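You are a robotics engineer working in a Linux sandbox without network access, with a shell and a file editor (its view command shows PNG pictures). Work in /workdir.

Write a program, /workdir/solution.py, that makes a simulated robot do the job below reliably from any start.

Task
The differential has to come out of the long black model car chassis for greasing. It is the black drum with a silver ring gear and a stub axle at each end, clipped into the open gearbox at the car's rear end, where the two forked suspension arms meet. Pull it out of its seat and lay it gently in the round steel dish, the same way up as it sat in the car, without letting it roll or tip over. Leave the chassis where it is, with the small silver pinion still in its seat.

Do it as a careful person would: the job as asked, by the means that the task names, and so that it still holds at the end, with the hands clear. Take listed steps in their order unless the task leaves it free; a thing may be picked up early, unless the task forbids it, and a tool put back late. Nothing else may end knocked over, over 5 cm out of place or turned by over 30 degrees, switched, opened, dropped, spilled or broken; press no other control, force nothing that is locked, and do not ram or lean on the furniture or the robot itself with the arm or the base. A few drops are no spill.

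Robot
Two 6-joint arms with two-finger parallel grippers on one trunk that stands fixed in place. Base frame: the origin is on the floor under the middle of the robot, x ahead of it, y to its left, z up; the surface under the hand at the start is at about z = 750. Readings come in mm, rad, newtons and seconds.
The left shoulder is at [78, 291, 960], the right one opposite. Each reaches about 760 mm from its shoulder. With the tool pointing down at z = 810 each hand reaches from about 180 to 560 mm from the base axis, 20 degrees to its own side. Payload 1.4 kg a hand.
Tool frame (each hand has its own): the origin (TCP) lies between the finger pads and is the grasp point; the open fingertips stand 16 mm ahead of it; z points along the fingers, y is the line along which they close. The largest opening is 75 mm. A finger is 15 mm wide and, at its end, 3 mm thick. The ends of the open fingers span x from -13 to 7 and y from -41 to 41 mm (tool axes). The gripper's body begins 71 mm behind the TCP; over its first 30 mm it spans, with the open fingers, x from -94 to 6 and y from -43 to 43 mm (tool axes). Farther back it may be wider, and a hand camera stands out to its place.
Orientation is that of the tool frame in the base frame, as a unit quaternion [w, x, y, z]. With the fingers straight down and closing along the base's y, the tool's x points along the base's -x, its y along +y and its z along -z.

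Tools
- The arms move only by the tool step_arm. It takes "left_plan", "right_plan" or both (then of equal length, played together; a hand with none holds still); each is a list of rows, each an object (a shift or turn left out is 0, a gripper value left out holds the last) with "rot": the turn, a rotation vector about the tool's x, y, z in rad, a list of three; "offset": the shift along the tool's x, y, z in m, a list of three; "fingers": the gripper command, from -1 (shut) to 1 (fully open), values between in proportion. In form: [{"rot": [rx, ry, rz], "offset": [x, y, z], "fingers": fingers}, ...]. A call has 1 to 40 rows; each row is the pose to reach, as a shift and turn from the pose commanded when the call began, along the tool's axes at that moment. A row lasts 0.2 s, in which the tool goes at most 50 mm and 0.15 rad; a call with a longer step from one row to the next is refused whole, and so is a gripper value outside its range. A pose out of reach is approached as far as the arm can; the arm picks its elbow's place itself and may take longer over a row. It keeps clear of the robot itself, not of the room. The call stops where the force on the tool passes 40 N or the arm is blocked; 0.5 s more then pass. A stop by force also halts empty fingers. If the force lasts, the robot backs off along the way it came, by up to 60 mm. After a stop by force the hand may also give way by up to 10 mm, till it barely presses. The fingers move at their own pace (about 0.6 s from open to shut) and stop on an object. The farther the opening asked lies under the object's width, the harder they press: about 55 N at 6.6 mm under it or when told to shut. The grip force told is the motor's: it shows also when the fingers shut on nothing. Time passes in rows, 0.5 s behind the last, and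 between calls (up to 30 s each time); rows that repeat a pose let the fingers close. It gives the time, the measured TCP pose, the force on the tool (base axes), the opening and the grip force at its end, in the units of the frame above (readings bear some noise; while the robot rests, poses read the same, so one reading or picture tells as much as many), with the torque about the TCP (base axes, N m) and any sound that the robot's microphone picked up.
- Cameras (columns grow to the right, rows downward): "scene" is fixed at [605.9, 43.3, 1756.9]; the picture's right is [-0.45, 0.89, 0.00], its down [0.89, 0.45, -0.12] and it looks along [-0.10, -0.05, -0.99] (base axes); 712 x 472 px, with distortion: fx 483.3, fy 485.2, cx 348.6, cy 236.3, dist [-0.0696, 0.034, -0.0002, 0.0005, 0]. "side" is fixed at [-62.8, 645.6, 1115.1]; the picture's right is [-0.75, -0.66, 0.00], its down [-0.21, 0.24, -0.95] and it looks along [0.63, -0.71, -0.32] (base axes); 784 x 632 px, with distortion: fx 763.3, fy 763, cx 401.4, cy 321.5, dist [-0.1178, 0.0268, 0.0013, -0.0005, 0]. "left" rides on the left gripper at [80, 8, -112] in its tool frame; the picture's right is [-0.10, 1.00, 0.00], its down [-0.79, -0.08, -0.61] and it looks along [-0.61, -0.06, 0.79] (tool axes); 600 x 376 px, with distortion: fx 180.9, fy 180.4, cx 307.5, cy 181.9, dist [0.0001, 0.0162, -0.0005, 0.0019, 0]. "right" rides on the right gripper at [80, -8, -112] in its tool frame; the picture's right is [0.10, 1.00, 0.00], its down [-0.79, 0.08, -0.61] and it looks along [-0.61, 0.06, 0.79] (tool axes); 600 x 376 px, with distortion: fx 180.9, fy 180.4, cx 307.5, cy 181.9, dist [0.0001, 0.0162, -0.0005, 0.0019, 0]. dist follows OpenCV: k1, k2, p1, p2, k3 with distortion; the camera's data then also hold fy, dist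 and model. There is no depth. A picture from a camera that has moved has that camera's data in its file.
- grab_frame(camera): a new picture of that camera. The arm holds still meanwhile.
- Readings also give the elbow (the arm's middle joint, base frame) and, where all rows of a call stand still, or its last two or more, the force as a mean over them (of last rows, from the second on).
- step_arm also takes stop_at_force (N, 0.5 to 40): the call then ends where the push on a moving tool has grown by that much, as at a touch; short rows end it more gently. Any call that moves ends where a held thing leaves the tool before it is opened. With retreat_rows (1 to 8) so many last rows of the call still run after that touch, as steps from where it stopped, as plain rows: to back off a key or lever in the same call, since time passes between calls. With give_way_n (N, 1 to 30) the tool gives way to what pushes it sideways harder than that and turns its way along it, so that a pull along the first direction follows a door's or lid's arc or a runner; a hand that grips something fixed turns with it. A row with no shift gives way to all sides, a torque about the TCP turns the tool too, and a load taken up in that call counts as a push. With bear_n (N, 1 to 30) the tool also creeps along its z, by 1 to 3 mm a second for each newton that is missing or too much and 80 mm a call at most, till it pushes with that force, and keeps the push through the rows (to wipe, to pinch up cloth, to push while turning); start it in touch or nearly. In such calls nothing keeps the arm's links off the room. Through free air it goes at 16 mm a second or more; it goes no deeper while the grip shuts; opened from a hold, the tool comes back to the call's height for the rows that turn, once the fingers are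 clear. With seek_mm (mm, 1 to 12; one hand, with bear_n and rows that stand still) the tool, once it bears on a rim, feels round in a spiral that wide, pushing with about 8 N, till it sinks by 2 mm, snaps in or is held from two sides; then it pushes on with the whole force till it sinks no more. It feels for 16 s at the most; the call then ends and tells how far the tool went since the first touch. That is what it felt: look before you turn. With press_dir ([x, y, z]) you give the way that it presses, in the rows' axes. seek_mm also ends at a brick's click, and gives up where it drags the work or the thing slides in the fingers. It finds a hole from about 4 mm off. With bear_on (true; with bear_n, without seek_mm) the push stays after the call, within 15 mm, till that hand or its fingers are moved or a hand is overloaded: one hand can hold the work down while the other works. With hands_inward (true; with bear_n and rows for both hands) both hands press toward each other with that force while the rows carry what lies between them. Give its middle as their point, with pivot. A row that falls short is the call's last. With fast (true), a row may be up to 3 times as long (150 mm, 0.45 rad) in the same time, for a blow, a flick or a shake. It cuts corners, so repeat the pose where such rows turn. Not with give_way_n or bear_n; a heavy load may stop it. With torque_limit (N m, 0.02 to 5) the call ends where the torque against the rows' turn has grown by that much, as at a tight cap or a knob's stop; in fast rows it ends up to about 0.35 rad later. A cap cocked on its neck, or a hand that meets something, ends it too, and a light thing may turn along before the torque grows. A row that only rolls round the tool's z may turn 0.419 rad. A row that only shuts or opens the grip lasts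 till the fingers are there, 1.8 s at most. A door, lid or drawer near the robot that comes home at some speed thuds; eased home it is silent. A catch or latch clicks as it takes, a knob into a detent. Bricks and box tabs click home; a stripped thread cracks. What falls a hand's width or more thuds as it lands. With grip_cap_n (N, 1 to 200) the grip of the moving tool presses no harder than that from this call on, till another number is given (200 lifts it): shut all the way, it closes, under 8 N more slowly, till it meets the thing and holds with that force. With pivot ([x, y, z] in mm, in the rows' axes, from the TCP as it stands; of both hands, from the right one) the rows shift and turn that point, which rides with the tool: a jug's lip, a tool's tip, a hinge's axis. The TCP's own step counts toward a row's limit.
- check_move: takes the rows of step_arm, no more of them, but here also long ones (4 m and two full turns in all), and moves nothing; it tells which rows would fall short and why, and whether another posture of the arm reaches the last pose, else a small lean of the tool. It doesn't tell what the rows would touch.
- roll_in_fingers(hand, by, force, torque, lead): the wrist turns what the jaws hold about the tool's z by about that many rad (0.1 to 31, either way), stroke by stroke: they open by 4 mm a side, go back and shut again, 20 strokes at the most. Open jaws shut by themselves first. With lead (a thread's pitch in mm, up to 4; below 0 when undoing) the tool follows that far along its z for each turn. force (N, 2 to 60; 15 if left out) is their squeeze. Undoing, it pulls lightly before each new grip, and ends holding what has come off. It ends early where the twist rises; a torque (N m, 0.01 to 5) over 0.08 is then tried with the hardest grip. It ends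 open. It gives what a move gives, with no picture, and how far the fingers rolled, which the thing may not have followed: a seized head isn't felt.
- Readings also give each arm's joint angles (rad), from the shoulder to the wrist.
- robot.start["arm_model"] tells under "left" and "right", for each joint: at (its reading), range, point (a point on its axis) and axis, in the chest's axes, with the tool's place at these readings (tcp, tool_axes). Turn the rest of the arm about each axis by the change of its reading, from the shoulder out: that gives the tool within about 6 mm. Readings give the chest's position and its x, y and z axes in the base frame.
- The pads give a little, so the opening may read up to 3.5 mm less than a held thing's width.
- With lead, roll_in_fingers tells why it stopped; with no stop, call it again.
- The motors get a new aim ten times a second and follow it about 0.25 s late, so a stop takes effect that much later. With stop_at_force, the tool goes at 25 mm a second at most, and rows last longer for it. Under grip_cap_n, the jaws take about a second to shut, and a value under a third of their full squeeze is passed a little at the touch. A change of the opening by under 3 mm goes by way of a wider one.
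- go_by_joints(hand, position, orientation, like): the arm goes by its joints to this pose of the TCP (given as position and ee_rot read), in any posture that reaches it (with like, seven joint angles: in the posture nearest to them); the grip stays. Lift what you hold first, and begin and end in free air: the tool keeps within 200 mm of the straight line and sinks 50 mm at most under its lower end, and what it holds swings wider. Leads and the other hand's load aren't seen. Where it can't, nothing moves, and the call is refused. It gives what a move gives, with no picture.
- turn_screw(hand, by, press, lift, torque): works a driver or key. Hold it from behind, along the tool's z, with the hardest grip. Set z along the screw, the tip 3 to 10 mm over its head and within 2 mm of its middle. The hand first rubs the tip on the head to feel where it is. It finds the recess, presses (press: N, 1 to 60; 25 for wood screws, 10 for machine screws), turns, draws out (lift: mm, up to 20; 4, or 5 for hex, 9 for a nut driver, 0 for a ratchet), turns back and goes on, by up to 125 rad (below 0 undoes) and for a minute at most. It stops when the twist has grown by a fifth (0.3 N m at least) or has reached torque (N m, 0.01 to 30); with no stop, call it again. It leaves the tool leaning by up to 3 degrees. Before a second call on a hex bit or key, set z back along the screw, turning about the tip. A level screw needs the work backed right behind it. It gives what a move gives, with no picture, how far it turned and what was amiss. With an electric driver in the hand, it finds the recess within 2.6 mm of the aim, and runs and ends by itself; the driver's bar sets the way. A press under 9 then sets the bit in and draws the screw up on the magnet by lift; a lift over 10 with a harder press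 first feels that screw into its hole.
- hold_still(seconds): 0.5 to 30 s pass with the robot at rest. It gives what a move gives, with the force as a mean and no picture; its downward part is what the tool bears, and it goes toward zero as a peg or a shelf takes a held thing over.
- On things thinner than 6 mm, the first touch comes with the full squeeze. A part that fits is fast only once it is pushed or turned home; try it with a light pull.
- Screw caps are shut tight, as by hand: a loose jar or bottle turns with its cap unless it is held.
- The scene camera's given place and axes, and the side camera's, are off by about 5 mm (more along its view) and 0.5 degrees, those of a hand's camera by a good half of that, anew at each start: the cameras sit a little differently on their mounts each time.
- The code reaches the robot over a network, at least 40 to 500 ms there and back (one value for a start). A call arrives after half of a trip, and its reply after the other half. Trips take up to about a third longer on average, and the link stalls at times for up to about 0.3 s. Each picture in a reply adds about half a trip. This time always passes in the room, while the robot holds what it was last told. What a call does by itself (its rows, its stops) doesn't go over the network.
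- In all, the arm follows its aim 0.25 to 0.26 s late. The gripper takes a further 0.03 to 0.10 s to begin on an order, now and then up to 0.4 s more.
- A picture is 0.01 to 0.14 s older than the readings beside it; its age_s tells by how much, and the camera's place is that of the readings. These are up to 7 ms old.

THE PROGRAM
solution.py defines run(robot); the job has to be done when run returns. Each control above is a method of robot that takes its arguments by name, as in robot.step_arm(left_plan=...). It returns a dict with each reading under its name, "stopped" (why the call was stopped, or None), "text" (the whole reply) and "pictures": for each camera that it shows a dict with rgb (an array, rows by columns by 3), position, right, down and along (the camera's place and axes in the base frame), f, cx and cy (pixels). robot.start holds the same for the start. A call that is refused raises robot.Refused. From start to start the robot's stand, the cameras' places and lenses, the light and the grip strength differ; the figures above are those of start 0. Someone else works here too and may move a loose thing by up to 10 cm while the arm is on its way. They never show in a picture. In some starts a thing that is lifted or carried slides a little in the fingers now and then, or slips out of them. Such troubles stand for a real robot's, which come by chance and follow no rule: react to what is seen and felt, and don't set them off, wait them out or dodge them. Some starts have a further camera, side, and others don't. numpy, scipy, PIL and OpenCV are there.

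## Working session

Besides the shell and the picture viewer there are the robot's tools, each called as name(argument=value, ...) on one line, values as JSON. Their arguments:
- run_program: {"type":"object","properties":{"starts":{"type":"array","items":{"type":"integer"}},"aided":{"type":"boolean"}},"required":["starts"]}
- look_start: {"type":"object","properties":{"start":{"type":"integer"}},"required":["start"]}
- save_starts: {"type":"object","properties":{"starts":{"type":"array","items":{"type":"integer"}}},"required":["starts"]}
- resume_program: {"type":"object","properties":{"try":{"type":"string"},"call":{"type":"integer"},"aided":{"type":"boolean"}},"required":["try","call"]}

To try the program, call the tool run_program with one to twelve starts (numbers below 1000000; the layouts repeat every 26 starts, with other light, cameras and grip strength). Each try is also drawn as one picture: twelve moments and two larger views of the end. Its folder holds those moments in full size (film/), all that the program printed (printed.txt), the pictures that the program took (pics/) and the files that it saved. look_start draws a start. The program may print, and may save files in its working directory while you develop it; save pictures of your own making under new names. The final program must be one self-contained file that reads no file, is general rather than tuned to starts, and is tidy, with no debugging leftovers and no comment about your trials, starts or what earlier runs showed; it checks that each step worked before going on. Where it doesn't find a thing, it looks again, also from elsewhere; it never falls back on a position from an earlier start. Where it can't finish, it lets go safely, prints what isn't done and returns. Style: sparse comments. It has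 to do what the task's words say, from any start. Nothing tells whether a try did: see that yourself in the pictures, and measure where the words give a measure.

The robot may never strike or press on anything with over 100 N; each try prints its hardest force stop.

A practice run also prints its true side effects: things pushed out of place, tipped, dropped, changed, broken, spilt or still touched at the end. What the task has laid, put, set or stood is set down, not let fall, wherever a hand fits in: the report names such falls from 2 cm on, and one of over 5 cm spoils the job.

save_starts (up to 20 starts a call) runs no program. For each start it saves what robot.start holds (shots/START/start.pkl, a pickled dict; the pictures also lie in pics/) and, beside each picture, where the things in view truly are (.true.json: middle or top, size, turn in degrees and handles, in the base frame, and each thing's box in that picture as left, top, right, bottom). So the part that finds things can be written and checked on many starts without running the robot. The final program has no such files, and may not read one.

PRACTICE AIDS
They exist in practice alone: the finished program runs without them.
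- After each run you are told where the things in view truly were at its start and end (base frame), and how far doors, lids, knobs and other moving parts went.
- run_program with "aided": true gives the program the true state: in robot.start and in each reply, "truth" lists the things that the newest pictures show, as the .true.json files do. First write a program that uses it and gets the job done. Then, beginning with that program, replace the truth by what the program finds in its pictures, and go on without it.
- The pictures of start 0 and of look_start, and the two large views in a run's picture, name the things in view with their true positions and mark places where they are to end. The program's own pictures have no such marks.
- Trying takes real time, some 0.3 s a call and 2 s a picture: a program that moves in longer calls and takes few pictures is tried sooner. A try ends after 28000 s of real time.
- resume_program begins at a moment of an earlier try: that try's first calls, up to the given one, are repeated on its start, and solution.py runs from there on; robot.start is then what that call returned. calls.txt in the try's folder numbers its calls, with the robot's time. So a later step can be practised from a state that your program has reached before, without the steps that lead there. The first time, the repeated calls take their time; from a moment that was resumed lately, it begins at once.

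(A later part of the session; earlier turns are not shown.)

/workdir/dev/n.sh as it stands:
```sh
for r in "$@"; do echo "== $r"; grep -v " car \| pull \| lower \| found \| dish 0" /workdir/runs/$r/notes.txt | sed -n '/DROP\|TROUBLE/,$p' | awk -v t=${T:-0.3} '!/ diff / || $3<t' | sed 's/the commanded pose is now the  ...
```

run_program(starts=[60,63,65,67,68,69,70,78,79,81,82,84], aided=true)

```text
start 60: the program ran to its end; ended at 100 s after 72 calls; force stops 0; side effects: none; picture: runs/032_start60/film.png
truly, at the start (base frame, mm): model car chassis middle [642.0, 20.0, 766.0], turned -90.0 degrees; steel parts dish middle [330.0, 200.0, 760.0], turned -90.0 degrees; steel washer middle [348.0, 222.0, 755.0], turned -90.0 degrees; steel washer middle [327.0, 226.0, 755.0], turned -50.0 degrees; left suspension arm middle [453.0, 67.0, 777.0], turned to -0.0 degrees (shut 0.0, open 22.0); crown gear middle [456.0, 25.0, 782.0], turned to -0.0 degrees (shut 0.0, open 360.0); differential middle [456.0, 22.0, 782.0], turned -90.0 degrees; right suspension arm middle [452.0, -29.0, 779.0], turned to -0.0 degrees (shut 0.0, open 22.0); pinion shaft middle [481.0, 21.0, 782.0], turned to -0.0 degrees (shut 0.0, open 360.0); pinion in its bearings middle [482.0, 21.0, 782.0], turned -90.0 degrees; small screwdriver middle [536.0, 364.0, 758.0], turned 7.0 degrees; 2 mm black hex key middle [600.0, 125.0, 751.0], turned -102.0 degrees; 3 mm silver hex key middle [512.0, 409.0, 751.0], turned -10.0 degrees; white cap middle [610.0, 311.0, 758.0], turned 39.0 degrees; thread lock tube middle [629.0, 288.0, 756.0], turned 39.0 degrees; drive shaft middle [528.0, -340.0, 753.0], turned -94.0 degrees
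truly, at the end (base frame, mm): model car chassis middle [642.0, 20.0, 766.0], turned -90.0 degrees; steel parts dish middle [330.0, 201.0, 760.0], turned -90.0 degrees; steel washer middle [327.0, 227.0, 755.0], turned -50.0 degrees; crown gear middle [334.0, 206.0, 769.0], turned to 0.6 degrees (shut 0.0, open 360.0); steel washer middle [348.0, 223.0, 755.0], turned -90.0 degrees; differential middle [334.0, 203.0, 768.0], turned -90.0 degrees; small screwdriver middle [536.0, 364.0, 758.0], turned 7.0 degrees; 3 mm silver hex key middle [512.0, 409.0, 751.0], turned -10.0 degrees; right suspension arm middle [451.0, -29.0, 779.0], turned to -0.0 degrees (shut 0.0, open 22.0); hub carrier middle [468.0, -414.0, 766.0], turned -70.0 degrees; drive shaft middle [528.0, -340.0, 753.0], turned -94.0 degrees; pinion shaft middle [481.0, 21.0, 782.0], turned to 13.3 degrees (shut 0.0, open 360.0); pinion in its bearings middle [482.0, 21.0, 782.0], turned -90.0 degrees; left suspension arm middle [452.0, 67.0, 777.0], turned to -0.0 degrees (shut 0.0, open 22.0); drive shaft middle [550.0, -340.0, 753.0], turned -84.0 degrees; white cap middle [610.0, 311.0, 758.0], turned 39.0 degrees
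truly, parts that move: left suspension arm turns from 0 (shut) to 22 (open) degrees: -0 at the start, -0 to -0 on the way, -0 at the end; crown gear turns from 0 (shut) to 360 (open) degrees: -0 at the start, -0.9 to 0.6 on the way, 0.6 at the end; right suspension arm turns from 0 (shut) to 22 (open) degrees: -0 at the start, -0 to -0 on the way, -0 at the end; pinion shaft turns from 0 (shut) to 360 (open) degrees: -0 at the start, -0 to 13.3 on the way, 13.3 at the end; parts scale tare button slides from 0 (shut) to 2 (open) mm: -0 at the start, -0 to -0 on the way, -0 at the end
The differential lies in the dish.

start 63: the program ran to its end; ended at 106 s after 75 calls; force stops 0; side effects: none; picture: runs/032_start63/film.png
truly, at the start (base frame, mm): model car chassis middle [642.0, 20.0, 766.0], turned -90.0 degrees; steel parts dish middle [330.0, 200.0, 760.0], turned -90.0 degrees; steel washer middle [348.0, 222.0, 755.0], turned -90.0 degrees; steel washer middle [327.0, 226.0, 755.0], turned -50.0 degrees; right suspension arm middle [452.0, -29.0, 779.0], turned to -0.0 degrees (shut 0.0, open 22.0); left suspension arm middle [453.0, 67.0, 777.0], turned to -0.0 degrees (shut 0.0, open 22.0); differential middle [456.0, 22.0, 782.0], turned -90.0 degrees; crown gear middle [456.0, 25.0, 782.0], turned to -0.0 degrees (shut 0.0, open 360.0); small screwdriver middle [536.0, 364.0, 758.0], turned 7.0 degrees; pinion shaft middle [481.0, 21.0, 782.0], turned to -0.0 degrees (shut 0.0, open 360.0); pinion in its bearings middle [482.0, 21.0, 782.0], turned -90.0 degrees; 3 mm silver hex key middle [512.0, 409.0, 751.0], turned -10.0 degrees; 2 mm black hex key middle [600.0, 125.0, 751.0], turned -102.0 degrees; white cap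 middle [610.0, 311.0, 758.0], turned 39.0 degrees; drive shaft middle [528.0, -340.0, 753.0], turned -94.0 degrees; wheel nut middle [465.0, -415.0, 780.0], turned -70.0 degrees
truly, at the end (base frame, mm): model car chassis middle [642.0, 20.0, 766.0], turned -90.0 degrees; steel parts dish middle [330.0, 200.0, 760.0], turned -90.0 degrees; steel washer middle [327.0, 226.0, 755.0], turned -50.0 degrees; crown gear middle [334.0, 202.0, 769.0], turned to 2.5 degrees (shut 0.0, open 360.0); steel washer middle [348.0, 222.0, 755.0], turned -90.0 degrees; differential middle [334.0, 200.0, 768.0], turned -91.0 degrees; small screwdriver middle [536.0, 364.0, 758.0], turned 7.0 degrees; 3 mm silver hex key middle [512.0, 409.0, 751.0], turned -10.0 degrees; right suspension arm middle [452.0, -29.0, 779.0], turned to -0.0 degrees (shut 0.0, open 22.0); hub carrier middle [468.0, -414.0, 766.0], turned -70.0 degrees; pinion shaft middle [481.0, 21.0, 782.0], turned to -0.9 degrees (shut 0.0, open 360.0); left suspension arm middle [453.0, 67.0, 777.0], turned to -0.0 degrees (shut 0.0, open 22.0); pinion in its bearings middle [482.0, 21.0, 782.0], turned -90.0 degrees; drive shaft middle [528.0, -340.0, 753.0], turned -94.0 degrees; white cap middle [610.0, 311.0, 758.0], turned 39.0 degrees; drive shaft middle [550.0, -340.0, 753.0], turned -84.0 degrees
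truly, parts that move: right suspension arm turns from 0 (shut) to 22 (open) degrees: -0 at the start, -0 to -0 on the way, -0 at the end; left suspension arm turns from 0 (shut) to 22 (open) degrees: -0 at the start, -0 to -0 on the way, -0 at the end; crown gear turns from 0 (shut) to 360 (open) degrees: -0 at the start, -0.4 to 2.5 on the way, 2.5 at the end; pinion shaft turns from 0 (shut) to 360 (open) degrees: -0 at the start, -0.9 to 0.3 on the way, -0.9 at the end; parts scale tare button slides from 0 (shut) to 2 (open) mm: -0 at the start, -0 to -0 on the way, -0 at the end
The differential lies in the dish.

start 65: the program ran to its end; ended at 106 s after 72 calls; force stops 0; side effects: none; picture: runs/032_start65/film.png
truly, at the start (base frame, mm): model car chassis middle [642.0, 20.0, 766.0], turned -90.0 degrees; steel parts dish middle [330.0, 200.0, 760.0], turned -90.0 degrees; right suspension arm middle [452.0, -29.0, 779.0], turned to -0.0 degrees (shut 0.0, open 22.0); steel washer middle [327.0, 226.0, 755.0], turned -50.0 degrees; steel washer middle [348.0, 222.0, 755.0], turned -90.0 degrees; differential middle [456.0, 22.0, 782.0], turned -90.0 degrees; crown gear middle [456.0, 25.0, 782.0], turned to -0.0 degrees (shut 0.0, open 360.0); pinion shaft middle [481.0, 21.0, 782.0], turned to -0.0 degrees (shut 0.0, open 360.0); pinion in its bearings middle [482.0, 21.0, 782.0], turned -90.0 degrees; left suspension arm middle [453.0, 67.0, 777.0], turned to -0.0 degrees (shut 0.0, open 22.0); drive shaft middle [528.0, -340.0, 753.0], turned -94.0 degrees; small screwdriver middle [536.0, 364.0, 758.0], turned 7.0 degrees; drive shaft middle [550.0, -340.0, 753.0], turned -84.0 degrees; 2 mm black hex key middle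 [600.0, 125.0, 751.0], turned -102.0 degrees; hub carrier middle [468.0, -414.0, 766.0], turned -70.0 degrees; 3 mm silver hex key middle [512.0, 409.0, 751.0], turned -10.0 degrees
truly, at the end (base frame, mm): model car chassis middle [642.0, 20.0, 766.0], turned -90.0 degrees; steel parts dish middle [330.0, 200.0, 760.0], turned -90.0 degrees; steel washer middle [327.0, 226.0, 755.0], turned -50.0 degrees; crown gear middle [334.0, 204.0, 769.0], turned to 0.3 degrees (shut 0.0, open 360.0); steel washer middle [348.0, 222.0, 755.0], turned -90.0 degrees; differential middle [334.0, 201.0, 768.0], turned -91.0 degrees; small screwdriver middle [536.0, 364.0, 758.0], turned 7.0 degrees; 3 mm silver hex key middle [512.0, 409.0, 751.0], turned -10.0 degrees; right suspension arm middle [452.0, -29.0, 779.0], turned to -0.0 degrees (shut 0.0, open 22.0); hub carrier middle [468.0, -414.0, 766.0], turned -70.0 degrees; drive shaft middle [528.0, -340.0, 753.0], turned -94.0 degrees; pinion shaft middle [481.0, 21.0, 782.0], turned to -0.6 degrees (shut 0.0, open 360.0); pinion in its bearings middle [482.0, 21.0, 782.0], turned -90.0 degrees; left suspension arm middle [453.0, 67.0, 777.0], turned to -0.0 degrees (shut 0.0, open 22.0); drive shaft middle [550.0, -340.0, 753.0], turned -84.0 degrees; parts scale tare button middle [479.0, 595.0, 769.0], slid to -0.0 (shut 0.0, open 2.0)
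truly, parts that move: right suspension arm turns from 0 (shut) to 22 (open) degrees: -0 at the start, -0 to -0 on the way, -0 at the end; crown gear turns from 0 (shut) to 360 (open) degrees: -0 at the start, -0.3 to 0.3 on the way, 0.3 at the end; pinion shaft turns from 0 (shut) to 360 (open) degrees: -0 at the start, -0.6 to -0 on the way, -0.6 at the end; left suspension arm turns from 0 (shut) to 22 (open) degrees: -0 at the start, -0 to -0 on the way, -0 at the end; parts scale tare button slides from 0 (shut) to 2 (open) mm: -0 at the start, -0 to -0 on the way, -0 at the end
The differential lies in the dish.

start 67: the program ran to its end; ended at 451 s after 293 calls; force stops 0; side effects: none; picture: runs/032_start67/film.png
truly, at the start (base frame, mm): model car chassis middle [642.0, 20.0, 766.0], turned -90.0 degrees; steel parts dish middle [330.0, 200.0, 760.0], turned -90.0 degrees; steel washer middle [327.0, 226.0, 755.0], turned -50.0 degrees; steel washer middle [348.0, 222.0, 755.0], turned -90.0 degrees; left suspension arm middle [453.0, 67.0, 777.0], turned to -0.0 degrees (shut 0.0, open 22.0); right suspension arm middle [452.0, -29.0, 779.0], turned to -0.0 degrees (shut 0.0, open 22.0); crown gear middle [456.0, 25.0, 782.0], turned to -0.0 degrees (shut 0.0, open 360.0); differential middle [456.0, 22.0, 782.0], turned -90.0 degrees; pinion shaft middle [481.0, 21.0, 782.0], turned to -0.0 degrees (shut 0.0, open 360.0); pinion in its bearings middle [482.0, 21.0, 782.0], turned -90.0 degrees; 2 mm black hex key middle [600.0, 125.0, 751.0], turned -102.0 degrees; small screwdriver middle [536.0, 364.0, 758.0], turned 7.0 degrees; 3 mm silver hex key middle [512.0, 409.0, 751.0], turned -10.0 degrees; white cap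 middle [610.0, 311.0, 758.0], turned 39.0 degrees; thread lock tube middle [629.0, 288.0, 756.0], turned 39.0 degrees; drive shaft middle [528.0, -340.0, 753.0], turned -94.0 degrees
truly, at the end (base frame, mm): model car chassis middle [641.0, 22.0, 766.0], turned -90.0 degrees; steel parts dish middle [330.0, 200.0, 760.0], turned -90.0 degrees; steel washer middle [327.0, 226.0, 755.0], turned -50.0 degrees; steel washer middle [348.0, 222.0, 755.0], turned -90.0 degrees; small screwdriver middle [536.0, 364.0, 758.0], turned 7.0 degrees; 3 mm silver hex key middle [512.0, 409.0, 751.0], turned -10.0 degrees; right suspension arm middle [451.0, -26.0, 779.0], turned to -0.0 degrees (shut 0.0, open 22.0); differential middle [452.0, 22.0, 785.0], turned -101.0 degrees; crown gear middle [453.0, 24.0, 785.0], turned to -22.5 degrees (shut 0.0, open 360.0); hub carrier middle [468.0, -414.0, 766.0], turned -70.0 degrees; pinion shaft middle [480.0, 23.0, 782.0], turned to 6.1 degrees (shut 0.0, open 360.0); pinion in its bearings middle [481.0, 23.0, 782.0], turned -90.0 degrees; drive shaft middle [528.0, -340.0, 753.0], turned -94.0 degrees; left suspension arm middle [452.0, 69.0, 777.0], turned to -0.0 degrees (shut 0.0, open 22.0); drive shaft middle [550.0, -340.0, 753.0], turned -84.0 degrees; white cap middle [610.0, 311.0, 758.0], turned 39.0 degrees
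truly, parts that move: left suspension arm turns from 0 (shut) to 22 (open) degrees: -0 at the start, -0 to -0 on the way, -0 at the end; right suspension arm turns from 0 (shut) to 22 (open) degrees: -0 at the start, -0 to -0 on the way, -0 at the end; crown gear turns from 0 (shut) to 360 (open) degrees: -0 at the start, -22.5 to -0 on the way, -22.5 at the end; pinion shaft turns from 0 (shut) to 360 (open) degrees: -0 at the start, -0.3 to 6.1 on the way, 6.1 at the end; parts scale tare button slides from 0 (shut) to 2 (open) mm: -0 at the start, -0 to -0 on the way, -0 at the end
Trying again, as the left arm stopped in row 5 (left hand): the held thing left the tool.
Trying again, as the left camera has lost the differential.
Trying again, as the left camera has lost the differential.
Trying again, as the left camera has lost the differential.
Trying again, as the left camera has lost the differential.
Trying again, as something is in the way of the left hand.
Trying again, as the left camera has lost the differential.
Trying again, as the left camera has lost the differential.
Trying again, as the left camera has lost the differential.
Trying again, as the left camera has lost the differential.
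Trying again, as the left camera has lost the differential.
Not done: the differential is not laid in the dish, as the left camera has lost the differential.

start 68: the program ran to its end; ended at 103 s after 79 calls; force stops 0; side effects: none; picture: runs/032_start68/film.png
truly, at the start (base frame, mm): model car chassis middle [592.0, 20.0, 766.0], turned -90.0 degrees; steel parts dish middle [280.0, 200.0, 760.0], turned -90.0 degrees; left suspension arm middle [403.0, 67.0, 777.0], turned to -0.0 degrees (shut 0.0, open 22.0); steel washer middle [298.0, 222.0, 755.0], turned -90.0 degrees; steel washer middle [277.0, 226.0, 755.0], turned -50.0 degrees; crown gear middle [406.0, 25.0, 782.0], turned to -0.0 degrees (shut 0.0, open 360.0); differential middle [406.0, 22.0, 782.0], turned -90.0 degrees; pinion shaft middle [431.0, 21.0, 782.0], turned to -0.0 degrees (shut 0.0, open 360.0); pinion in its bearings middle [432.0, 21.0, 782.0], turned -90.0 degrees; right suspension arm middle [402.0, -28.0, 779.0], turned to -0.0 degrees (shut 0.0, open 22.0); 2 mm black hex key middle [550.0, 125.0, 751.0], turned -102.0 degrees; small screwdriver middle [485.0, 364.0, 758.0], turned 7.0 degrees; white cap middle [560.0, 311.0, 758.0], turned 39.0 degrees; thread lock tube middle [579.0, 288.0, 756.0], turned 39.0 degrees; 3 mm silver hex key middle [462.0, 409.0, 751.0], turned -10.0 degrees; drive cup middle [654.0, 182.0, 756.0], turned 47.0 degrees
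truly, at the end (base frame, mm): model car chassis middle [592.0, 20.0, 766.0], turned -90.0 degrees; steel parts dish middle [281.0, 200.0, 760.0], turned -90.0 degrees; steel washer middle [278.0, 226.0, 755.0], turned -50.0 degrees; steel washer middle [299.0, 222.0, 755.0], turned -90.0 degrees; crown gear middle [287.0, 199.0, 769.0], turned to 2.6 degrees (shut 0.0, open 360.0); differential middle [284.0, 197.0, 768.0], turned -150.0 degrees; small screwdriver middle [485.0, 364.0, 758.0], turned 7.0 degrees; 3 mm silver hex key middle [462.0, 409.0, 751.0], turned -10.0 degrees; right suspension arm middle [402.0, -28.0, 779.0], turned to -0.0 degrees (shut 0.0, open 22.0); wheel nut middle [415.0, -415.0, 780.0], turned -70.0 degrees; drive shaft middle [478.0, -340.0, 753.0], turned -94.0 degrees; hub carrier middle [418.0, -414.0, 766.0], turned -70.0 degrees; pinion shaft middle [431.0, 21.0, 782.0], turned to 0.5 degrees (shut 0.0, open 360.0); pinion in its bearings middle [432.0, 21.0, 782.0], turned -90.0 degrees; white cap middle [560.0, 311.0, 758.0], turned 39.0 degrees; drive shaft middle [500.0, -340.0, 753.0], turned -84.0 degrees
truly, parts that move: left suspension arm turns from 0 (shut) to 22 (open) degrees: -0 at the start, -0 to -0 on the way, -0 at the end; crown gear turns from 0 (shut) to 360 (open) degrees: -0 at the start, -1.9 to 2.6 on the way, 2.6 at the end; pinion shaft turns from 0 (shut) to 360 (open) degrees: -0 at the start, -0 to 0.5 on the way, 0.5 at the end; right suspension arm turns from 0 (shut) to 22 (open) degrees: -0 at the start, -0 to -0 on the way, -0 at the end; parts scale tare button slides from 0 (shut) to 2 (open) mm: -0 at the start, -0 to -0 on the way, -0 at the end
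The differential lies in the dish.

start 69: the program ran to its end; ended at 102 s after 75 calls; force stops 0; side effects: none; picture: runs/032_start69/film.png
truly, at the start (base frame, mm): model car chassis middle [642.0, 20.0, 766.0], turned -90.0 degrees; steel parts dish middle [330.0, 200.0, 760.0], turned -90.0 degrees; steel washer middle [348.0, 222.0, 755.0], turned -90.0 degrees; steel washer middle [327.0, 226.0, 755.0], turned -50.0 degrees; left suspension arm middle [453.0, 67.0, 777.0], turned to -0.0 degrees (shut 0.0, open 22.0); right suspension arm middle [452.0, -29.0, 779.0], turned to -0.0 degrees (shut 0.0, open 22.0); crown gear middle [456.0, 25.0, 782.0], turned to -0.0 degrees (shut 0.0, open 360.0); differential middle [456.0, 22.0, 782.0], turned -90.0 degrees; pinion shaft middle [481.0, 21.0, 782.0], turned to -0.0 degrees (shut 0.0, open 360.0); pinion in its bearings middle [482.0, 21.0, 782.0], turned -90.0 degrees; small screwdriver middle [536.0, 364.0, 758.0], turned 7.0 degrees; 2 mm black hex key middle [600.0, 125.0, 751.0], turned -102.0 degrees; drive shaft middle [528.0, -340.0, 753.0], turned -94.0 degrees; 3 mm silver hex key middle [512.0, 409.0, 751.0], turned -10.0 degrees; white cap middle [610.0, 311.0, 758.0], turned 39.0 degrees; wheel nut middle [465.0, -415.0, 780.0], turned -70.0 degrees
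truly, at the end (base frame, mm): model car chassis middle [642.0, 20.0, 766.0], turned -90.0 degrees; steel parts dish middle [330.0, 200.0, 760.0], turned -90.0 degrees; steel washer middle [327.0, 226.0, 755.0], turned -50.0 degrees; crown gear middle [335.0, 202.0, 769.0], turned to 1.8 degrees (shut 0.0, open 360.0); steel washer middle [348.0, 222.0, 755.0], turned -90.0 degrees; differential middle [334.0, 199.0, 768.0], turned -91.0 degrees; small screwdriver middle [536.0, 364.0, 758.0], turned 7.0 degrees; 3 mm silver hex key middle [512.0, 409.0, 751.0], turned -10.0 degrees; right suspension arm middle [451.0, -28.0, 779.0], turned to -0.0 degrees (shut 0.0, open 22.0); wheel nut middle [465.0, -415.0, 780.0], turned -70.0 degrees; hub carrier middle [468.0, -414.0, 766.0], turned -70.0 degrees; drive shaft middle [528.0, -340.0, 753.0], turned -94.0 degrees; pinion shaft middle [481.0, 21.0, 782.0], turned to -0.3 degrees (shut 0.0, open 360.0); pinion in its bearings middle [482.0, 21.0, 782.0], turned -90.0 degrees; left suspension arm middle [453.0, 67.0, 777.0], turned to -0.0 degrees (shut 0.0, open 22.0); drive shaft middle [550.0, -340.0, 753.0], turned -84.0 degrees
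truly, parts that move: left suspension arm turns from 0 (shut) to 22 (open) degrees: -0 at the start, -0 to -0 on the way, -0 at the end; right suspension arm turns from 0 (shut) to 22 (open) degrees: -0 at the start, -0 to -0 on the way, -0 at the end; crown gear turns from 0 (shut) to 360 (open) degrees: -0 at the start, -0 to 1.8 on the way, 1.8 at the end; pinion shaft turns from 0 (shut) to 360 (open) degrees: -0 at the start, -0.3 to 0.1 on the way, -0.3 at the end; parts scale tare button slides from 0 (shut) to 2 (open) mm: -0 at the start, -0 to -0 on the way, -0 at the end
The differential lies in the dish.

start 70: the program ran to its end; ended at 106 s after 76 calls; force stops 0; side effects: none; picture: runs/032_start70/film.png
truly, at the start (base frame, mm): model car chassis middle [592.0, 20.0, 766.0], turned -90.0 degrees; steel parts dish middle [280.0, 200.0, 760.0], turned -90.0 degrees; right suspension arm middle [402.0, -29.0, 779.0], turned to -0.0 degrees (shut 0.0, open 22.0); steel washer middle [298.0, 222.0, 755.0], turned -90.0 degrees; steel washer middle [277.0, 226.0, 755.0], turned -50.0 degrees; differential middle [406.0, 22.0, 782.0], turned -90.0 degrees; crown gear middle [406.0, 25.0, 782.0], turned to -0.0 degrees (shut 0.0, open 360.0); left suspension arm middle [403.0, 67.0, 777.0], turned to -0.0 degrees (shut 0.0, open 22.0); pinion shaft middle [431.0, 21.0, 782.0], turned to -0.0 degrees (shut 0.0, open 360.0); pinion in its bearings middle [432.0, 21.0, 782.0], turned -90.0 degrees; small screwdriver middle [486.0, 364.0, 758.0], turned 7.0 degrees; 2 mm black hex key middle [550.0, 125.0, 751.0], turned -102.0 degrees; 3 mm silver hex key middle [462.0, 409.0, 751.0], turned -10.0 degrees; white cap middle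 [560.0, 311.0, 758.0], turned 39.0 degrees; thread lock tube middle [579.0, 288.0, 756.0], turned 39.0 degrees; drive shaft middle [478.0, -340.0, 753.0], turned -94.0 degrees
truly, at the end (base frame, mm): model car chassis middle [592.0, 21.0, 766.0], turned -90.0 degrees; steel parts dish middle [280.0, 200.0, 760.0], turned -90.0 degrees; steel washer middle [277.0, 226.0, 755.0], turned -50.0 degrees; steel washer middle [298.0, 222.0, 755.0], turned -90.0 degrees; crown gear middle [286.0, 197.0, 769.0], turned to -0.3 degrees (shut 0.0, open 360.0); differential middle [283.0, 195.0, 768.0], turned -150.0 degrees; small screwdriver middle [486.0, 364.0, 758.0], turned 7.0 degrees; 3 mm silver hex key middle [462.0, 409.0, 751.0], turned -10.0 degrees; right suspension arm middle [401.0, -28.0, 779.0], turned to -0.0 degrees (shut 0.0, open 22.0); wheel nut middle [415.0, -415.0, 780.0], turned -70.0 degrees; drive shaft middle [478.0, -340.0, 753.0], turned -94.0 degrees; hub carrier middle [418.0, -414.0, 766.0], turned -70.0 degrees; pinion shaft middle [431.0, 22.0, 782.0], turned to 6.1 degrees (shut 0.0, open 360.0); pinion in its bearings middle [432.0, 22.0, 782.0], turned -90.0 degrees; white cap middle [560.0, 311.0, 758.0], turned 39.0 degrees; drive shaft middle [500.0, -340.0, 753.0], turned -84.0 degrees
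truly, parts that move: right suspension arm turns from 0 (shut) to 22 (open) degrees: -0 at the start, -0 to -0 on the way, -0 at the end; crown gear turns from 0 (shut) to 360 (open) degrees: -0 at the start, -0.3 to 0.1 on the way, -0.3 at the end; left suspension arm turns from 0 (shut) to 22 (open) degrees: -0 at the start, -0 to -0 on the way, -0 at the end; pinion shaft turns from 0 (shut) to 360 (open) degrees: -0 at the start, -0 to 6.1 on the way, 6.1 at the end; parts scale tare button slides from 0 (shut) to 2 (open) mm: -0 at the start, -0 to -0 on the way, -0 at the end
The differential lies in the dish.

start 78: the program ran to its end; ended at 96 s after 72 calls; force stops 0; side effects: none; picture: runs/032_start78/film.png
truly, at the start (base frame, mm): model car chassis middle [642.0, 70.0, 766.0], turned -90.0 degrees; steel parts dish middle [330.0, 250.0, 760.0], turned -90.0 degrees; right suspension arm middle [452.0, 21.0, 779.0], turned to -0.0 degrees (shut 0.0, open 22.0); steel washer middle [327.0, 276.0, 755.0], turned -50.0 degrees; steel washer middle [348.0, 272.0, 755.0], turned -90.0 degrees; left suspension arm middle [453.0, 117.0, 777.0], turned to -0.0 degrees (shut 0.0, open 22.0); differential middle [456.0, 72.0, 782.0], turned -90.0 degrees; crown gear middle [456.0, 75.0, 782.0], turned to -0.0 degrees (shut 0.0, open 360.0); pinion shaft middle [481.0, 71.0, 782.0], turned to -0.0 degrees (shut 0.0, open 360.0); pinion in its bearings middle [482.0, 71.0, 782.0], turned -90.0 degrees; drive shaft middle [528.0, -290.0, 753.0], turned -94.0 degrees; 2 mm black hex key middle [600.0, 175.0, 751.0], turned -102.0 degrees; small screwdriver middle [536.0, 414.0, 758.0], turned 7.0 degrees; hub carrier middle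 [468.0, -364.0, 766.0], turned -70.0 degrees; drive shaft middle [550.0, -290.0, 753.0], turned -84.0 degrees
truly, at the end (base frame, mm): model car chassis middle [642.0, 69.0, 766.0], turned -90.0 degrees; steel parts dish middle [330.0, 250.0, 760.0], turned -90.0 degrees; steel washer middle [327.0, 276.0, 755.0], turned -50.0 degrees; crown gear middle [336.0, 253.0, 769.0], turned to 2.3 degrees (shut 0.0, open 360.0); differential middle [336.0, 250.0, 768.0], turned -90.0 degrees; steel washer middle [348.0, 272.0, 755.0], turned -90.0 degrees; small screwdriver middle [536.0, 414.0, 758.0], turned 7.0 degrees; 3 mm silver hex key middle [512.0, 459.0, 751.0], turned -10.0 degrees; hub carrier middle [468.0, -364.0, 766.0], turned -70.0 degrees; left suspension arm middle [453.0, 117.0, 777.0], turned to -0.0 degrees (shut 0.0, open 22.0); drive shaft middle [528.0, -290.0, 753.0], turned -94.0 degrees; right suspension arm middle [452.0, 21.0, 779.0], turned to -0.0 degrees (shut 0.0, open 22.0); hub carrier middle [467.0, -412.0, 766.0], turned -120.0 degrees; drive shaft middle [550.0, -290.0, 753.0], turned -84.0 degrees; pinion shaft middle [481.0, 70.0, 782.0], turned to -0.6 degrees (shut 0.0, open 360.0); pinion in its bearings middle [482.0, 70.0, 782.0], turned -90.0 degrees
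truly, parts that move: right suspension arm turns from 0 (shut) to 22 (open) degrees: -0 at the start, -0 to -0 on the way, -0 at the end; left suspension arm turns from 0 (shut) to 22 (open) degrees: -0 at the start, -0 to -0 on the way, -0 at the end; crown gear turns from 0 (shut) to 360 (open) degrees: -0 at the start, -0.5 to 2.3 on the way, 2.3 at the end; pinion shaft turns from 0 (shut) to 360 (open) degrees: -0 at the start, -0.6 to -0 on the way, -0.6 at the end
The differential lies in the dish.

start 79: the program ran to its end; ended at 124 s after 75 calls; force stops 0; side effects: none; picture: runs/032_start79/film.png
truly, at the start (base frame, mm): model car chassis middle [592.0, 20.0, 766.0], turned -90.0 degrees; steel parts dish middle [280.0, 200.0, 760.0], turned -90.0 degrees; right suspension arm middle [402.0, -28.0, 779.0], turned to -0.0 degrees (shut 0.0, open 22.0); differential middle [406.0, 22.0, 782.0], turned -90.0 degrees; crown gear middle [406.0, 25.0, 782.0], turned to -0.0 degrees (shut 0.0, open 360.0); pinion shaft middle [431.0, 21.0, 782.0], turned to -0.0 degrees (shut 0.0, open 360.0); pinion in its bearings middle [432.0, 21.0, 782.0], turned -90.0 degrees; left suspension arm middle [403.0, 67.0, 777.0], turned to -0.0 degrees (shut 0.0, open 22.0); steel washer middle [298.0, 222.0, 755.0], turned -90.0 degrees; steel washer middle [277.0, 226.0, 755.0], turned -50.0 degrees; drive shaft middle [478.0, -340.0, 753.0], turned -94.0 degrees; drive shaft middle [500.0, -340.0, 753.0], turned -84.0 degrees; 2 mm black hex key middle [550.0, 125.0, 751.0], turned -102.0 degrees; wheel nut middle [415.0, -415.0, 780.0], turned -70.0 degrees; small screwdriver middle [485.0, 364.0, 758.0], turned 7.0 degrees; hub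 carrier middle [418.0, -414.0, 766.0], turned -70.0 degrees
truly, at the end (base frame, mm): model car chassis middle [591.0, 21.0, 766.0], turned -90.0 degrees; steel parts dish middle [280.0, 200.0, 760.0], turned -90.0 degrees; steel washer middle [277.0, 226.0, 755.0], turned -50.0 degrees; steel washer middle [298.0, 222.0, 755.0], turned -90.0 degrees; crown gear middle [283.0, 197.0, 769.0], turned to 0.2 degrees (shut 0.0, open 360.0); differential middle [281.0, 196.0, 768.0], turned -149.0 degrees; small screwdriver middle [485.0, 364.0, 758.0], turned 7.0 degrees; 3 mm silver hex key middle [462.0, 409.0, 751.0], turned -10.0 degrees; right suspension arm middle [401.0, -27.0, 779.0], turned to -0.0 degrees (shut 0.0, open 22.0); drive shaft middle [478.0, -340.0, 753.0], turned -94.0 degrees; hub carrier middle [418.0, -414.0, 766.0], turned -70.0 degrees; pinion shaft middle [430.0, 22.0, 782.0], turned to 12.2 degrees (shut 0.0, open 360.0); pinion in its bearings middle [431.0, 22.0, 782.0], turned -90.0 degrees; white cap middle [560.0, 311.0, 758.0], turned 39.0 degrees; drive shaft middle [500.0, -340.0, 753.0], turned -84.0 degrees; left suspension arm middle [402.0, 69.0, 777.0], turned to -0.0 degrees (shut 0.0, open 22.0)
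truly, parts that move: right suspension arm turns from 0 (shut) to 22 (open) degrees: -0 at the start, -0 to -0 on the way, -0 at the end; crown gear turns from 0 (shut) to 360 (open) degrees: -0 at the start, -2.6 to 0.2 on the way, 0.2 at the end; pinion shaft turns from 0 (shut) to 360 (open) degrees: -0 at the start, -0.1 to 12.2 on the way, 12.2 at the end; left suspension arm turns from 0 (shut) to 22 (open) degrees: -0 at the start, -0 to -0 on the way, -0 at the end; parts scale tare button slides from 0 (shut) to 2 (open) mm: -0 at the start, -0 to -0 on the way, -0 at the end
The differential lies in the dish.

start 81: the program ran to its end; ended at 100 s after 72 calls; force stops 0; side effects: none; picture: runs/032_start81/film.png
truly, at the start (base frame, mm): model car chassis middle [642.0, 70.0, 766.0], turned -90.0 degrees; steel parts dish middle [330.0, 250.0, 760.0], turned -90.0 degrees; steel washer middle [348.0, 272.0, 755.0], turned -90.0 degrees; left suspension arm middle [453.0, 117.0, 777.0], turned to -0.0 degrees (shut 0.0, open 22.0); steel washer middle [327.0, 276.0, 755.0], turned -50.0 degrees; crown gear middle [456.0, 75.0, 782.0], turned to -0.0 degrees (shut 0.0, open 360.0); differential middle [456.0, 72.0, 782.0], turned -90.0 degrees; pinion shaft middle [481.0, 71.0, 782.0], turned to -0.0 degrees (shut 0.0, open 360.0); pinion in its bearings middle [482.0, 71.0, 782.0], turned -90.0 degrees; right suspension arm middle [452.0, 21.0, 779.0], turned to -0.0 degrees (shut 0.0, open 22.0); 2 mm black hex key middle [600.0, 175.0, 751.0], turned -102.0 degrees; small screwdriver middle [536.0, 414.0, 758.0], turned 7.0 degrees; 3 mm silver hex key middle [512.0, 459.0, 751.0], turned -10.0 degrees; white cap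 middle [610.0, 361.0, 758.0], turned 39.0 degrees; thread lock tube middle [629.0, 338.0, 756.0], turned 39.0 degrees; drive cup middle [704.0, 232.0, 756.0], turned 47.0 degrees
truly, at the end (base frame, mm): model car chassis middle [642.0, 70.0, 766.0], turned -90.0 degrees; steel parts dish middle [330.0, 250.0, 760.0], turned -90.0 degrees; steel washer middle [327.0, 276.0, 755.0], turned -50.0 degrees; crown gear middle [333.0, 252.0, 769.0], turned to 1.6 degrees (shut 0.0, open 360.0); differential middle [333.0, 250.0, 768.0], turned -90.0 degrees; steel washer middle [348.0, 272.0, 755.0], turned -90.0 degrees; small screwdriver middle [536.0, 414.0, 758.0], turned 7.0 degrees; 3 mm silver hex key middle [512.0, 459.0, 751.0], turned -10.0 degrees; left suspension arm middle [453.0, 117.0, 777.0], turned to -0.0 degrees (shut 0.0, open 22.0); hub carrier middle [468.0, -364.0, 766.0], turned -70.0 degrees; drive shaft middle [528.0, -290.0, 753.0], turned -94.0 degrees; right suspension arm middle [452.0, 21.0, 779.0], turned to -0.0 degrees (shut 0.0, open 22.0); hub carrier middle [467.0, -412.0, 766.0], turned -120.0 degrees; drive shaft middle [550.0, -290.0, 753.0], turned -84.0 degrees; pinion shaft middle [481.0, 71.0, 782.0], turned to -0.5 degrees (shut 0.0, open 360.0); pinion in its bearings middle [482.0, 71.0, 782.0], turned -90.0 degrees
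truly, parts that move: left suspension arm turns from 0 (shut) to 22 (open) degrees: -0 at the start, -0 to -0 on the way, -0 at the end; crown gear turns from 0 (shut) to 360 (open) degrees: -0 at the start, -0.4 to 1.6 on the way, 1.6 at the end; pinion shaft turns from 0 (shut) to 360 (open) degrees: -0 at the start, -0.5 to 0.1 on the way, -0.5 at the end; right suspension arm turns from 0 (shut) to 22 (open) degrees: -0 at the start, -0 to -0 on the way, -0 at the end
The differential lies in the dish.

start 82: the program ran to its end; ended at 122 s after 75 calls; force stops 0; side effects: none; picture: runs/032_start82/film.png
truly, at the start (base frame, mm): model car chassis middle [592.0, 20.0, 766.0], turned -90.0 degrees; steel parts dish middle [280.0, 200.0, 760.0], turned -90.0 degrees; right suspension arm middle [402.0, -28.0, 779.0], turned to -0.0 degrees (shut 0.0, open 22.0); differential middle [406.0, 22.0, 782.0], turned -90.0 degrees; crown gear middle [406.0, 25.0, 782.0], turned to -0.0 degrees (shut 0.0, open 360.0); pinion shaft middle [431.0, 21.0, 782.0], turned to -0.0 degrees (shut 0.0, open 360.0); pinion in its bearings middle [432.0, 21.0, 782.0], turned -90.0 degrees; steel washer middle [298.0, 222.0, 755.0], turned -90.0 degrees; steel washer middle [277.0, 226.0, 755.0], turned -50.0 degrees; left suspension arm middle [403.0, 67.0, 777.0], turned to -0.0 degrees (shut 0.0, open 22.0); small screwdriver middle [485.0, 364.0, 758.0], turned 7.0 degrees; drive shaft middle [478.0, -340.0, 753.0], turned -94.0 degrees; 2 mm black hex key middle [550.0, 125.0, 751.0], turned -102.0 degrees; drive shaft middle [500.0, -340.0, 753.0], turned -84.0 degrees; wheel nut middle [415.0, -415.0, 780.0], turned -70.0 degrees; 3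 mm silver hex key middle [462.0, 409.0, 751.0], turned -10.0 degrees
truly, at the end (base frame, mm): model car chassis middle [592.0, 19.0, 766.0], turned -90.0 degrees; steel parts dish middle [280.0, 200.0, 760.0], turned -90.0 degrees; steel washer middle [277.0, 226.0, 755.0], turned -50.0 degrees; steel washer middle [298.0, 222.0, 755.0], turned -90.0 degrees; crown gear middle [286.0, 198.0, 769.0], turned to -3.0 degrees (shut 0.0, open 360.0); differential middle [284.0, 197.0, 768.0], turned -150.0 degrees; small screwdriver middle [485.0, 364.0, 758.0], turned 7.0 degrees; 3 mm silver hex key middle [462.0, 409.0, 751.0], turned -10.0 degrees; right suspension arm middle [402.0, -29.0, 779.0], turned to -0.0 degrees (shut 0.0, open 22.0); drive shaft middle [478.0, -340.0, 753.0], turned -94.0 degrees; hub carrier middle [418.0, -414.0, 766.0], turned -70.0 degrees; pinion shaft middle [431.0, 20.0, 782.0], turned to 0.3 degrees (shut 0.0, open 360.0); pinion in its bearings middle [432.0, 20.0, 782.0], turned -90.0 degrees; white cap middle [560.0, 311.0, 758.0], turned 39.0 degrees; drive shaft middle [500.0, -340.0, 753.0], turned -84.0 degrees; left suspension arm middle [403.0, 66.0, 777.0], turned to -0.0 degrees (shut 0.0, open 22.0)
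truly, parts that move: right suspension arm turns from 0 (shut) to 22 (open) degrees: -0 at the start, -0 to -0 on the way, -0 at the end; crown gear turns from 0 (shut) to 360 (open) degrees: -0 at the start, -3 to 3.4 on the way, -3 at the end; pinion shaft turns from 0 (shut) to 360 (open) degrees: -0 at the start, -0 to 0.3 on the way, 0.3 at the end; left suspension arm turns from 0 (shut) to 22 (open) degrees: -0 at the start, -0 to -0 on the way, -0 at the end
The differential lies in the dish.

start 84: the program ran to its end; ended at 99 s after 73 calls; force stops 0; side effects: none; picture: runs/032_start84/film.png
truly, at the start (base frame, mm): model car chassis middle [642.0, 70.0, 766.0], turned -90.0 degrees; steel parts dish middle [330.0, 250.0, 760.0], turned -90.0 degrees; steel washer middle [348.0, 272.0, 755.0], turned -90.0 degrees; steel washer middle [327.0, 276.0, 755.0], turned -50.0 degrees; left suspension arm middle [453.0, 117.0, 777.0], turned to -0.0 degrees (shut 0.0, open 22.0); right suspension arm middle [452.0, 22.0, 779.0], turned to -0.0 degrees (shut 0.0, open 22.0); crown gear middle [456.0, 75.0, 782.0], turned to -0.0 degrees (shut 0.0, open 360.0); differential middle [456.0, 72.0, 782.0], turned -90.0 degrees; pinion shaft middle [481.0, 71.0, 782.0], turned to -0.0 degrees (shut 0.0, open 360.0); pinion in its bearings middle [482.0, 71.0, 782.0], turned -90.0 degrees; 2 mm black hex key middle [600.0, 175.0, 751.0], turned -102.0 degrees; small screwdriver middle [535.0, 414.0, 758.0], turned 7.0 degrees; drive shaft middle [528.0, -290.0, 753.0], turned -94.0 degrees; drive shaft middle [550.0, -290.0, 753.0], turned -84.0 degrees; hub carrier middle [468.0, -364.0, 766.0], turned -70.0 degrees; 3 mm silver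 hex key middle [512.0, 459.0, 751.0], turned -10.0 degrees
truly, at the end (base frame, mm): model car chassis middle [641.0, 70.0, 766.0], turned -90.0 degrees; steel parts dish middle [330.0, 250.0, 760.0], turned -90.0 degrees; steel washer middle [327.0, 276.0, 755.0], turned -50.0 degrees; crown gear middle [335.0, 253.0, 769.0], turned to 1.9 degrees (shut 0.0, open 360.0); differential middle [335.0, 250.0, 768.0], turned -90.0 degrees; steel washer middle [348.0, 272.0, 755.0], turned -90.0 degrees; small screwdriver middle [535.0, 414.0, 758.0], turned 7.0 degrees; 3 mm silver hex key middle [512.0, 459.0, 751.0], turned -10.0 degrees; left suspension arm middle [452.0, 117.0, 777.0], turned to -0.0 degrees (shut 0.0, open 22.0); hub carrier middle [468.0, -364.0, 766.0], turned -70.0 degrees; drive shaft middle [528.0, -290.0, 753.0], turned -94.0 degrees; right suspension arm middle [451.0, 21.0, 779.0], turned to -0.0 degrees (shut 0.0, open 22.0); hub carrier middle [467.0, -411.0, 766.0], turned -120.0 degrees; drive shaft middle [550.0, -290.0, 753.0], turned -84.0 degrees; pinion shaft middle [480.0, 71.0, 782.0], turned to 7.5 degrees (shut 0.0, open 360.0); pinion in its bearings middle [481.0, 71.0, 782.0], turned -90.0 degrees
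truly, parts that move: left suspension arm turns from 0 (shut) to 22 (open) degrees: -0 at the start, -0 to -0 on the way, -0 at the end; right suspension arm turns from 0 (shut) to 22 (open) degrees: -0 at the start, -0 to -0 on the way, -0 at the end; crown gear turns from 0 (shut) to 360 (open) degrees: -0 at the start, -0.5 to 2.3 on the way, 1.9 at the end; pinion shaft turns from 0 (shut) to 360 (open) degrees: -0 at the start, -0 to 7.5 on the way, 7.5 at the end
The differential lies in the dish.
```

```bash
cd /workdir; grep -v " car \| pull \| lower \| found \| dish 0\|plan grip" runs/032_start67/notes.txt | sed -n '/TROUBLE/,$p' | sed 's/the commanded pose is now the measured one//' | cut -c1-140 | head -75; grep -n "" runs/032_start67/calls.txt | sed -n '44,62p' | cut -c1-120
```

```text
67.9 TROUBLE the left arm stopped in row 5 (left hand): the held thing left the tool TRUE [452  22 785] yaw -11 rise -10 roll -11
84.2 changes [[449.0, -5.0, 769.0]] [0.03799999877810478] TRUE [452  22 785] yaw -11 rise -10 roll -11
89.2 diff 0.09 [7.4, 5.9, 94.3, -48.0, 3.5, -22.7] rise 8 
93.2 diff 0.11 [-8.7, 0.8, -8.4, -2.9, -2.0, -0.8] rise -9 
98.5 diff 0.48 [-10.6, 1.2, -10.4, 8.3, 19.6, -4.3] rise -11 
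98.5 rest [-11.9, 1.3, -12.2, 449.8, 15.7, 788.8] rolled 28.81 29.07 TRUE [452  22 785] yaw -11 rise -10 roll -11
98.5 fetch 24 [5, 6, 3, 4] 
106.1 diff -0.12 [0.9, -1.1, 5.6, 0.7, 3.3, 4.0] rise -11 
106.1 TROUBLE the left camera has lost the differential TRUE [452  22 785] yaw -11 rise -10 roll -11
116.4 changes [[448.0, -6.0, 769.0]] [0.03999999910593033] TRUE [452  22 785] yaw -11 rise -10 roll -11
121.3 diff 0.03 [-7.8, 0.8, -8.5, 5.6, 22.2, 2.8] rise -9 
125.5 diff 0.06 [-11.5, 1.3, -10.7, 0.3, 4.1, -1.1] rise -12 
131.0 diff 0.46 [-11.2, 1.4, -11.2, 9.7, 20.4, -4.3] rise -12 
131.0 rest [-12.5, 1.4, -13.0, 450.1, 15.6, 788.8] rolled 2.21 31.28 TRUE [452  22 785] yaw -11 rise -10 roll -11
131.0 fetch 6 [5, 6, 3, 4] 
138.4 diff -0.16 [0.2, -1.1, 4.9, 0.9, 2.6, 4.0] rise -12 
138.4 TROUBLE the left camera has lost the differential TRUE [452  22 785] yaw -11 rise -10 roll -11
148.7 changes [[448.0, -6.0, 769.0]] [0.03799999877810478] TRUE [452  22 785] yaw -11 rise -10 roll -11
153.7 diff 0.04 [-2.3, 1.1, -25.2, 8.4, 22.2, -2.0] rise -3 
157.7 diff 0.07 [-11.3, 1.2, -9.5, 1.1, 3.8, -0.7] rise -12 
162.9 diff 0.44 [-10.8, 1.2, -10.4, 9.6, 20.2, -5.5] rise -12 
162.9 rest [-12.1, 1.3, -12.3, 450.4, 15.4, 787.6] rolled -1.98 29.3 TRUE [452  22 785] yaw -11 rise -10 roll -11
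162.9 fetch 6 [5, 6, 3, 5] 
170.1 diff -0.05 [0.2, -0.9, 4.2, 0.5, 3.1, 4.9] rise -11 
170.1 TROUBLE the left camera has lost the differential TRUE [452  22 785] yaw -11 rise -10 roll -11
180.3 changes [[449.0, -6.0, 769.0]] [0.03799999877810478] TRUE [452  22 785] yaw -11 rise -10 roll -11
185.3 diff 0.0 [8.4, -1.7, -32.1, 11.5, 22.1, -2.8] rise 7 
189.3 diff 0.05 [-5.5, 1.6, -22.2, -1.6, 3.6, 3.3] rise -6 
194.9 diff 0.51 [-11.2, 1.3, -11.1, 9.6, 20.2, -5.7] rise -12 
194.9 rest [-12.5, 1.4, -13.0, 450.6, 15.1, 787.3] rolled 1.72 31.02 TRUE [452  22 785] yaw -11 rise -10 roll -11
194.9 fetch -6 [5, 5, 3, 5] 
202.5 diff -0.03 [-0.1, -0.9, 4.0, -29.2, 25.7, 25.6] rise -12 
202.5 TROUBLE the left camera has lost the differential TRUE [452  22 785] yaw -11 rise -10 roll -11
212.9 changes [[449.0, -7.0, 769.0]] [0.03700000047683716] TRUE [452  22 785] yaw -11 rise -10 roll -11
218.0 diff 0.03 [-7.2, 0.5, -5.8, 8.9, 23.1, -2.2] rise -8 
221.9 diff 0.06 [-12.6, 1.5, -11.0, -1.7, 4.6, 0.5] rise -13 
227.3 diff 0.48 [-10.5, 1.2, -10.5, 9.7, 20.5, -5.9] rise -11 
227.3 rest [-11.8, 1.3, -12.3, 451.0, 15.1, 787.1] rolled -1.67 29.35 TRUE [452  22 785] yaw -11 rise -10 roll -11
227.3 fetch -24 [5, 5, 3, 5] 
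234.8 diff 0.14 [2.1, -1.4, 7.4, -1.1, -0.4, 8.5] rise -9 
237.2 diff 0.16 [0.6, -0.1, 0.7, 0.5, 1.3, -0.4] rise -9 
239.3 !! ['left hand out of reach, approached as far as the arm can: row 1 (row 1: joint 6 at its end (1 is at the shoulder); short by 8.0 m
239.3 TROUBLE something is in the way of the left hand TRUE [452  22 785] yaw -11 rise -10 roll -11
249.2 changes [[449.0, -6.0, 769.0]] [0.03799999877810478] TRUE [452  22 785] yaw -11 rise -10 roll -11
254.2 diff 0.06 [-5.3, 0.5, -7.5, 10.1, 22.7, -4.5] rise -6 
258.7 diff 0.09 [-5.5, 2.0, -28.5, -2.3, 1.1, 3.2] rise -6 
264.4 diff 0.46 [-11.1, 1.3, -11.0, 9.0, 20.0, -5.1] rise -12 
264.4 rest [-12.4, 1.4, -12.9, 450.4, 15.4, 788.0] rolled 23.75 53.1 TRUE [452  22 785] yaw -11 rise -10 roll -11
264.4 fetch 6 [5, 6, 3, 4] 
271.9 diff -0.17 [-0.2, -1.0, 4.7, 0.4, 3.4, 4.4] rise -12 
271.9 TROUBLE the left camera has lost the differential TRUE [452  22 785] yaw -11 rise -10 roll -11
282.5 changes [[449.0, -6.0, 769.0]] [0.03799999877810478] TRUE [452  22 785] yaw -11 rise -10 roll -11
287.6 diff 0.16 [-3.6, 7.2, -106.6, -67.9, -23.9, -16.0] rise -6 
291.6 diff 0.07 [-9.7, 0.6, -6.0, 0.2, 4.7, -1.0] rise -11 
297.0 diff 0.4 [-10.4, 1.2, -10.7, 10.0, 20.0, -6.2] rise -11 
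301.2 diff 0.38 [-15.1, 1.8, -11.8, 2.2, 1.4, -6.9] rise -16 
301.2 rest [-11.7, 1.3, -12.6, 451.0, 14.9, 786.8] rolled -0.89 52.22 TRUE [452  22 785] yaw -11 rise -10 roll -11
301.2 fetch 6 [5, 5, 3, 6] 
308.8 diff -0.15 [-0.2, -0.8, 3.9, -0.6, 3.4, 6.1] rise -11 
308.8 TROUBLE the left camera has lost the differential TRUE [452  22 785] yaw -11 rise -10 roll -11
319.1 changes [[449.0, -5.0, 769.0]] [0.039000000804662704] TRUE [452  22 785] yaw -11 rise -10 roll -11
324.0 diff 0.07 [3.3, -0.2, -24.5, 11.5, 21.9, -7.8] rise 2 
328.1 diff 0.03 [-12.7, 1.6, -11.9, -2.6, 4.7, 1.4] rise -14 
333.8 diff 0.41 [-11.8, 1.4, -11.3, 9.8, 18.3, -7.9] rise -13 
333.8 rest [-13.1, 1.5, -13.2, 451.4, 14.7, 785.2] rolled 1.66 53.88 TRUE [452  22 785] yaw -11 rise -10 roll -11
333.8 fetch -6 [6, 3, 3, 6] 
341.5 diff 0.03 [0.1, -2.2, 9.4, -26.4, 28.3, 28.2] rise -13 
341.5 TROUBLE the left camera has lost the differential TRUE [452  22 785] yaw -11 rise -10 roll -11
352.3 changes [[448.0, -5.0, 769.0]] [0.039000000804662704] TRUE [452  22 785] yaw -11 rise -10 roll -11
357.2 diff 0.09 [-9.8, 1.1, -10.2, 8.9, 21.4, -2.5] rise -11 
361.4 diff 0.12 [-12.9, 1.4, -10.6, -2.2, 5.0, -0.1] rise -14 
367.0 diff 0.44 [-11.2, 1.3, -10.5, 10.6, 19.0, -5.5] rise -12 
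367.0 rest [-12.5, 1.4, -12.4, 450.7, 15.1, 787.6] rolled -2.19 51.69 TRUE [452  22 785] yaw -11 rise -10 roll -11
367.0 fetch 24 [5, 5, 2, 5] 
374.6 diff -0.13 [1.2, 3.6, -17.0, 4.6, 0.0, 8.1] rise -11 
44:44 65.7 s step_arm
45:45 67.9 s step_arm
46:46 70.2 s step_arm
47:47 71.8 s step_arm
48:48 74.4 s step_arm
49:49 76.5 s step_arm
50:50 78.1 s step_arm
51:51 81.5 s step_arm
52:52 84.2 s hold_still
53:53 84.5 s grab_frame
54:54 84.9 s grab_frame
55:55 85.3 s check_move
56:56 85.6 s check_move
57:57 89.2 s step_arm
58:58 89.5 s grab_frame
59:59 91.8 s check_move
60:60 92.1 s check_move
61:61 93.2 s step_arm
62:62 93.5 s grab_frame
```

```bash
cd /workdir; for d in runs/02[0-7]* runs/03*; do grep -h "TROUBLE.*\(held thing left\|slipped out\)" $d/notes.txt 2>/dev/null | sed "s/.*TRUE/$(basename $d) /"; done
```

```text
021_start19  [444  19 794] yaw -2 rise 19 roll 0
022_start19  [273 105 764] yaw 158 rise 17 roll -116
024_start22  [453 234 764] yaw -2 rise 16 roll -142
025_start25  [342 185 768] yaw 13 rise 16 roll 1
025_start25  [440 248 764] yaw 7 rise 17 roll -21
026_start28  [433  17 796] yaw 6 rise 17 roll -1
026_start32  [310 132 764] yaw -97 rise 16 roll -53
026_start32  [458 299 764] yaw 1 rise 16 roll -160
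027_start33  [297 108 764] yaw -83 rise 16 roll 177
027_start33  [342 307 764] yaw -5 rise 16 roll -163
027_start33  [375 309 764] yaw 103 rise 17 roll 90
027_start35  [456  70 782] yaw 1 rise 0 roll -34
027_start35  [288 -55 764] yaw 136 rise 17 roll 0
027_start37  [456  23 782] yaw 0 rise 0 roll 41
027_start37  [310  70 764] yaw 69 rise 16 roll 161
027_start37  [238  41 764] yaw 104 rise 17 roll 69
032_start67  [452  22 785] yaw -11 rise -10 roll -11
```

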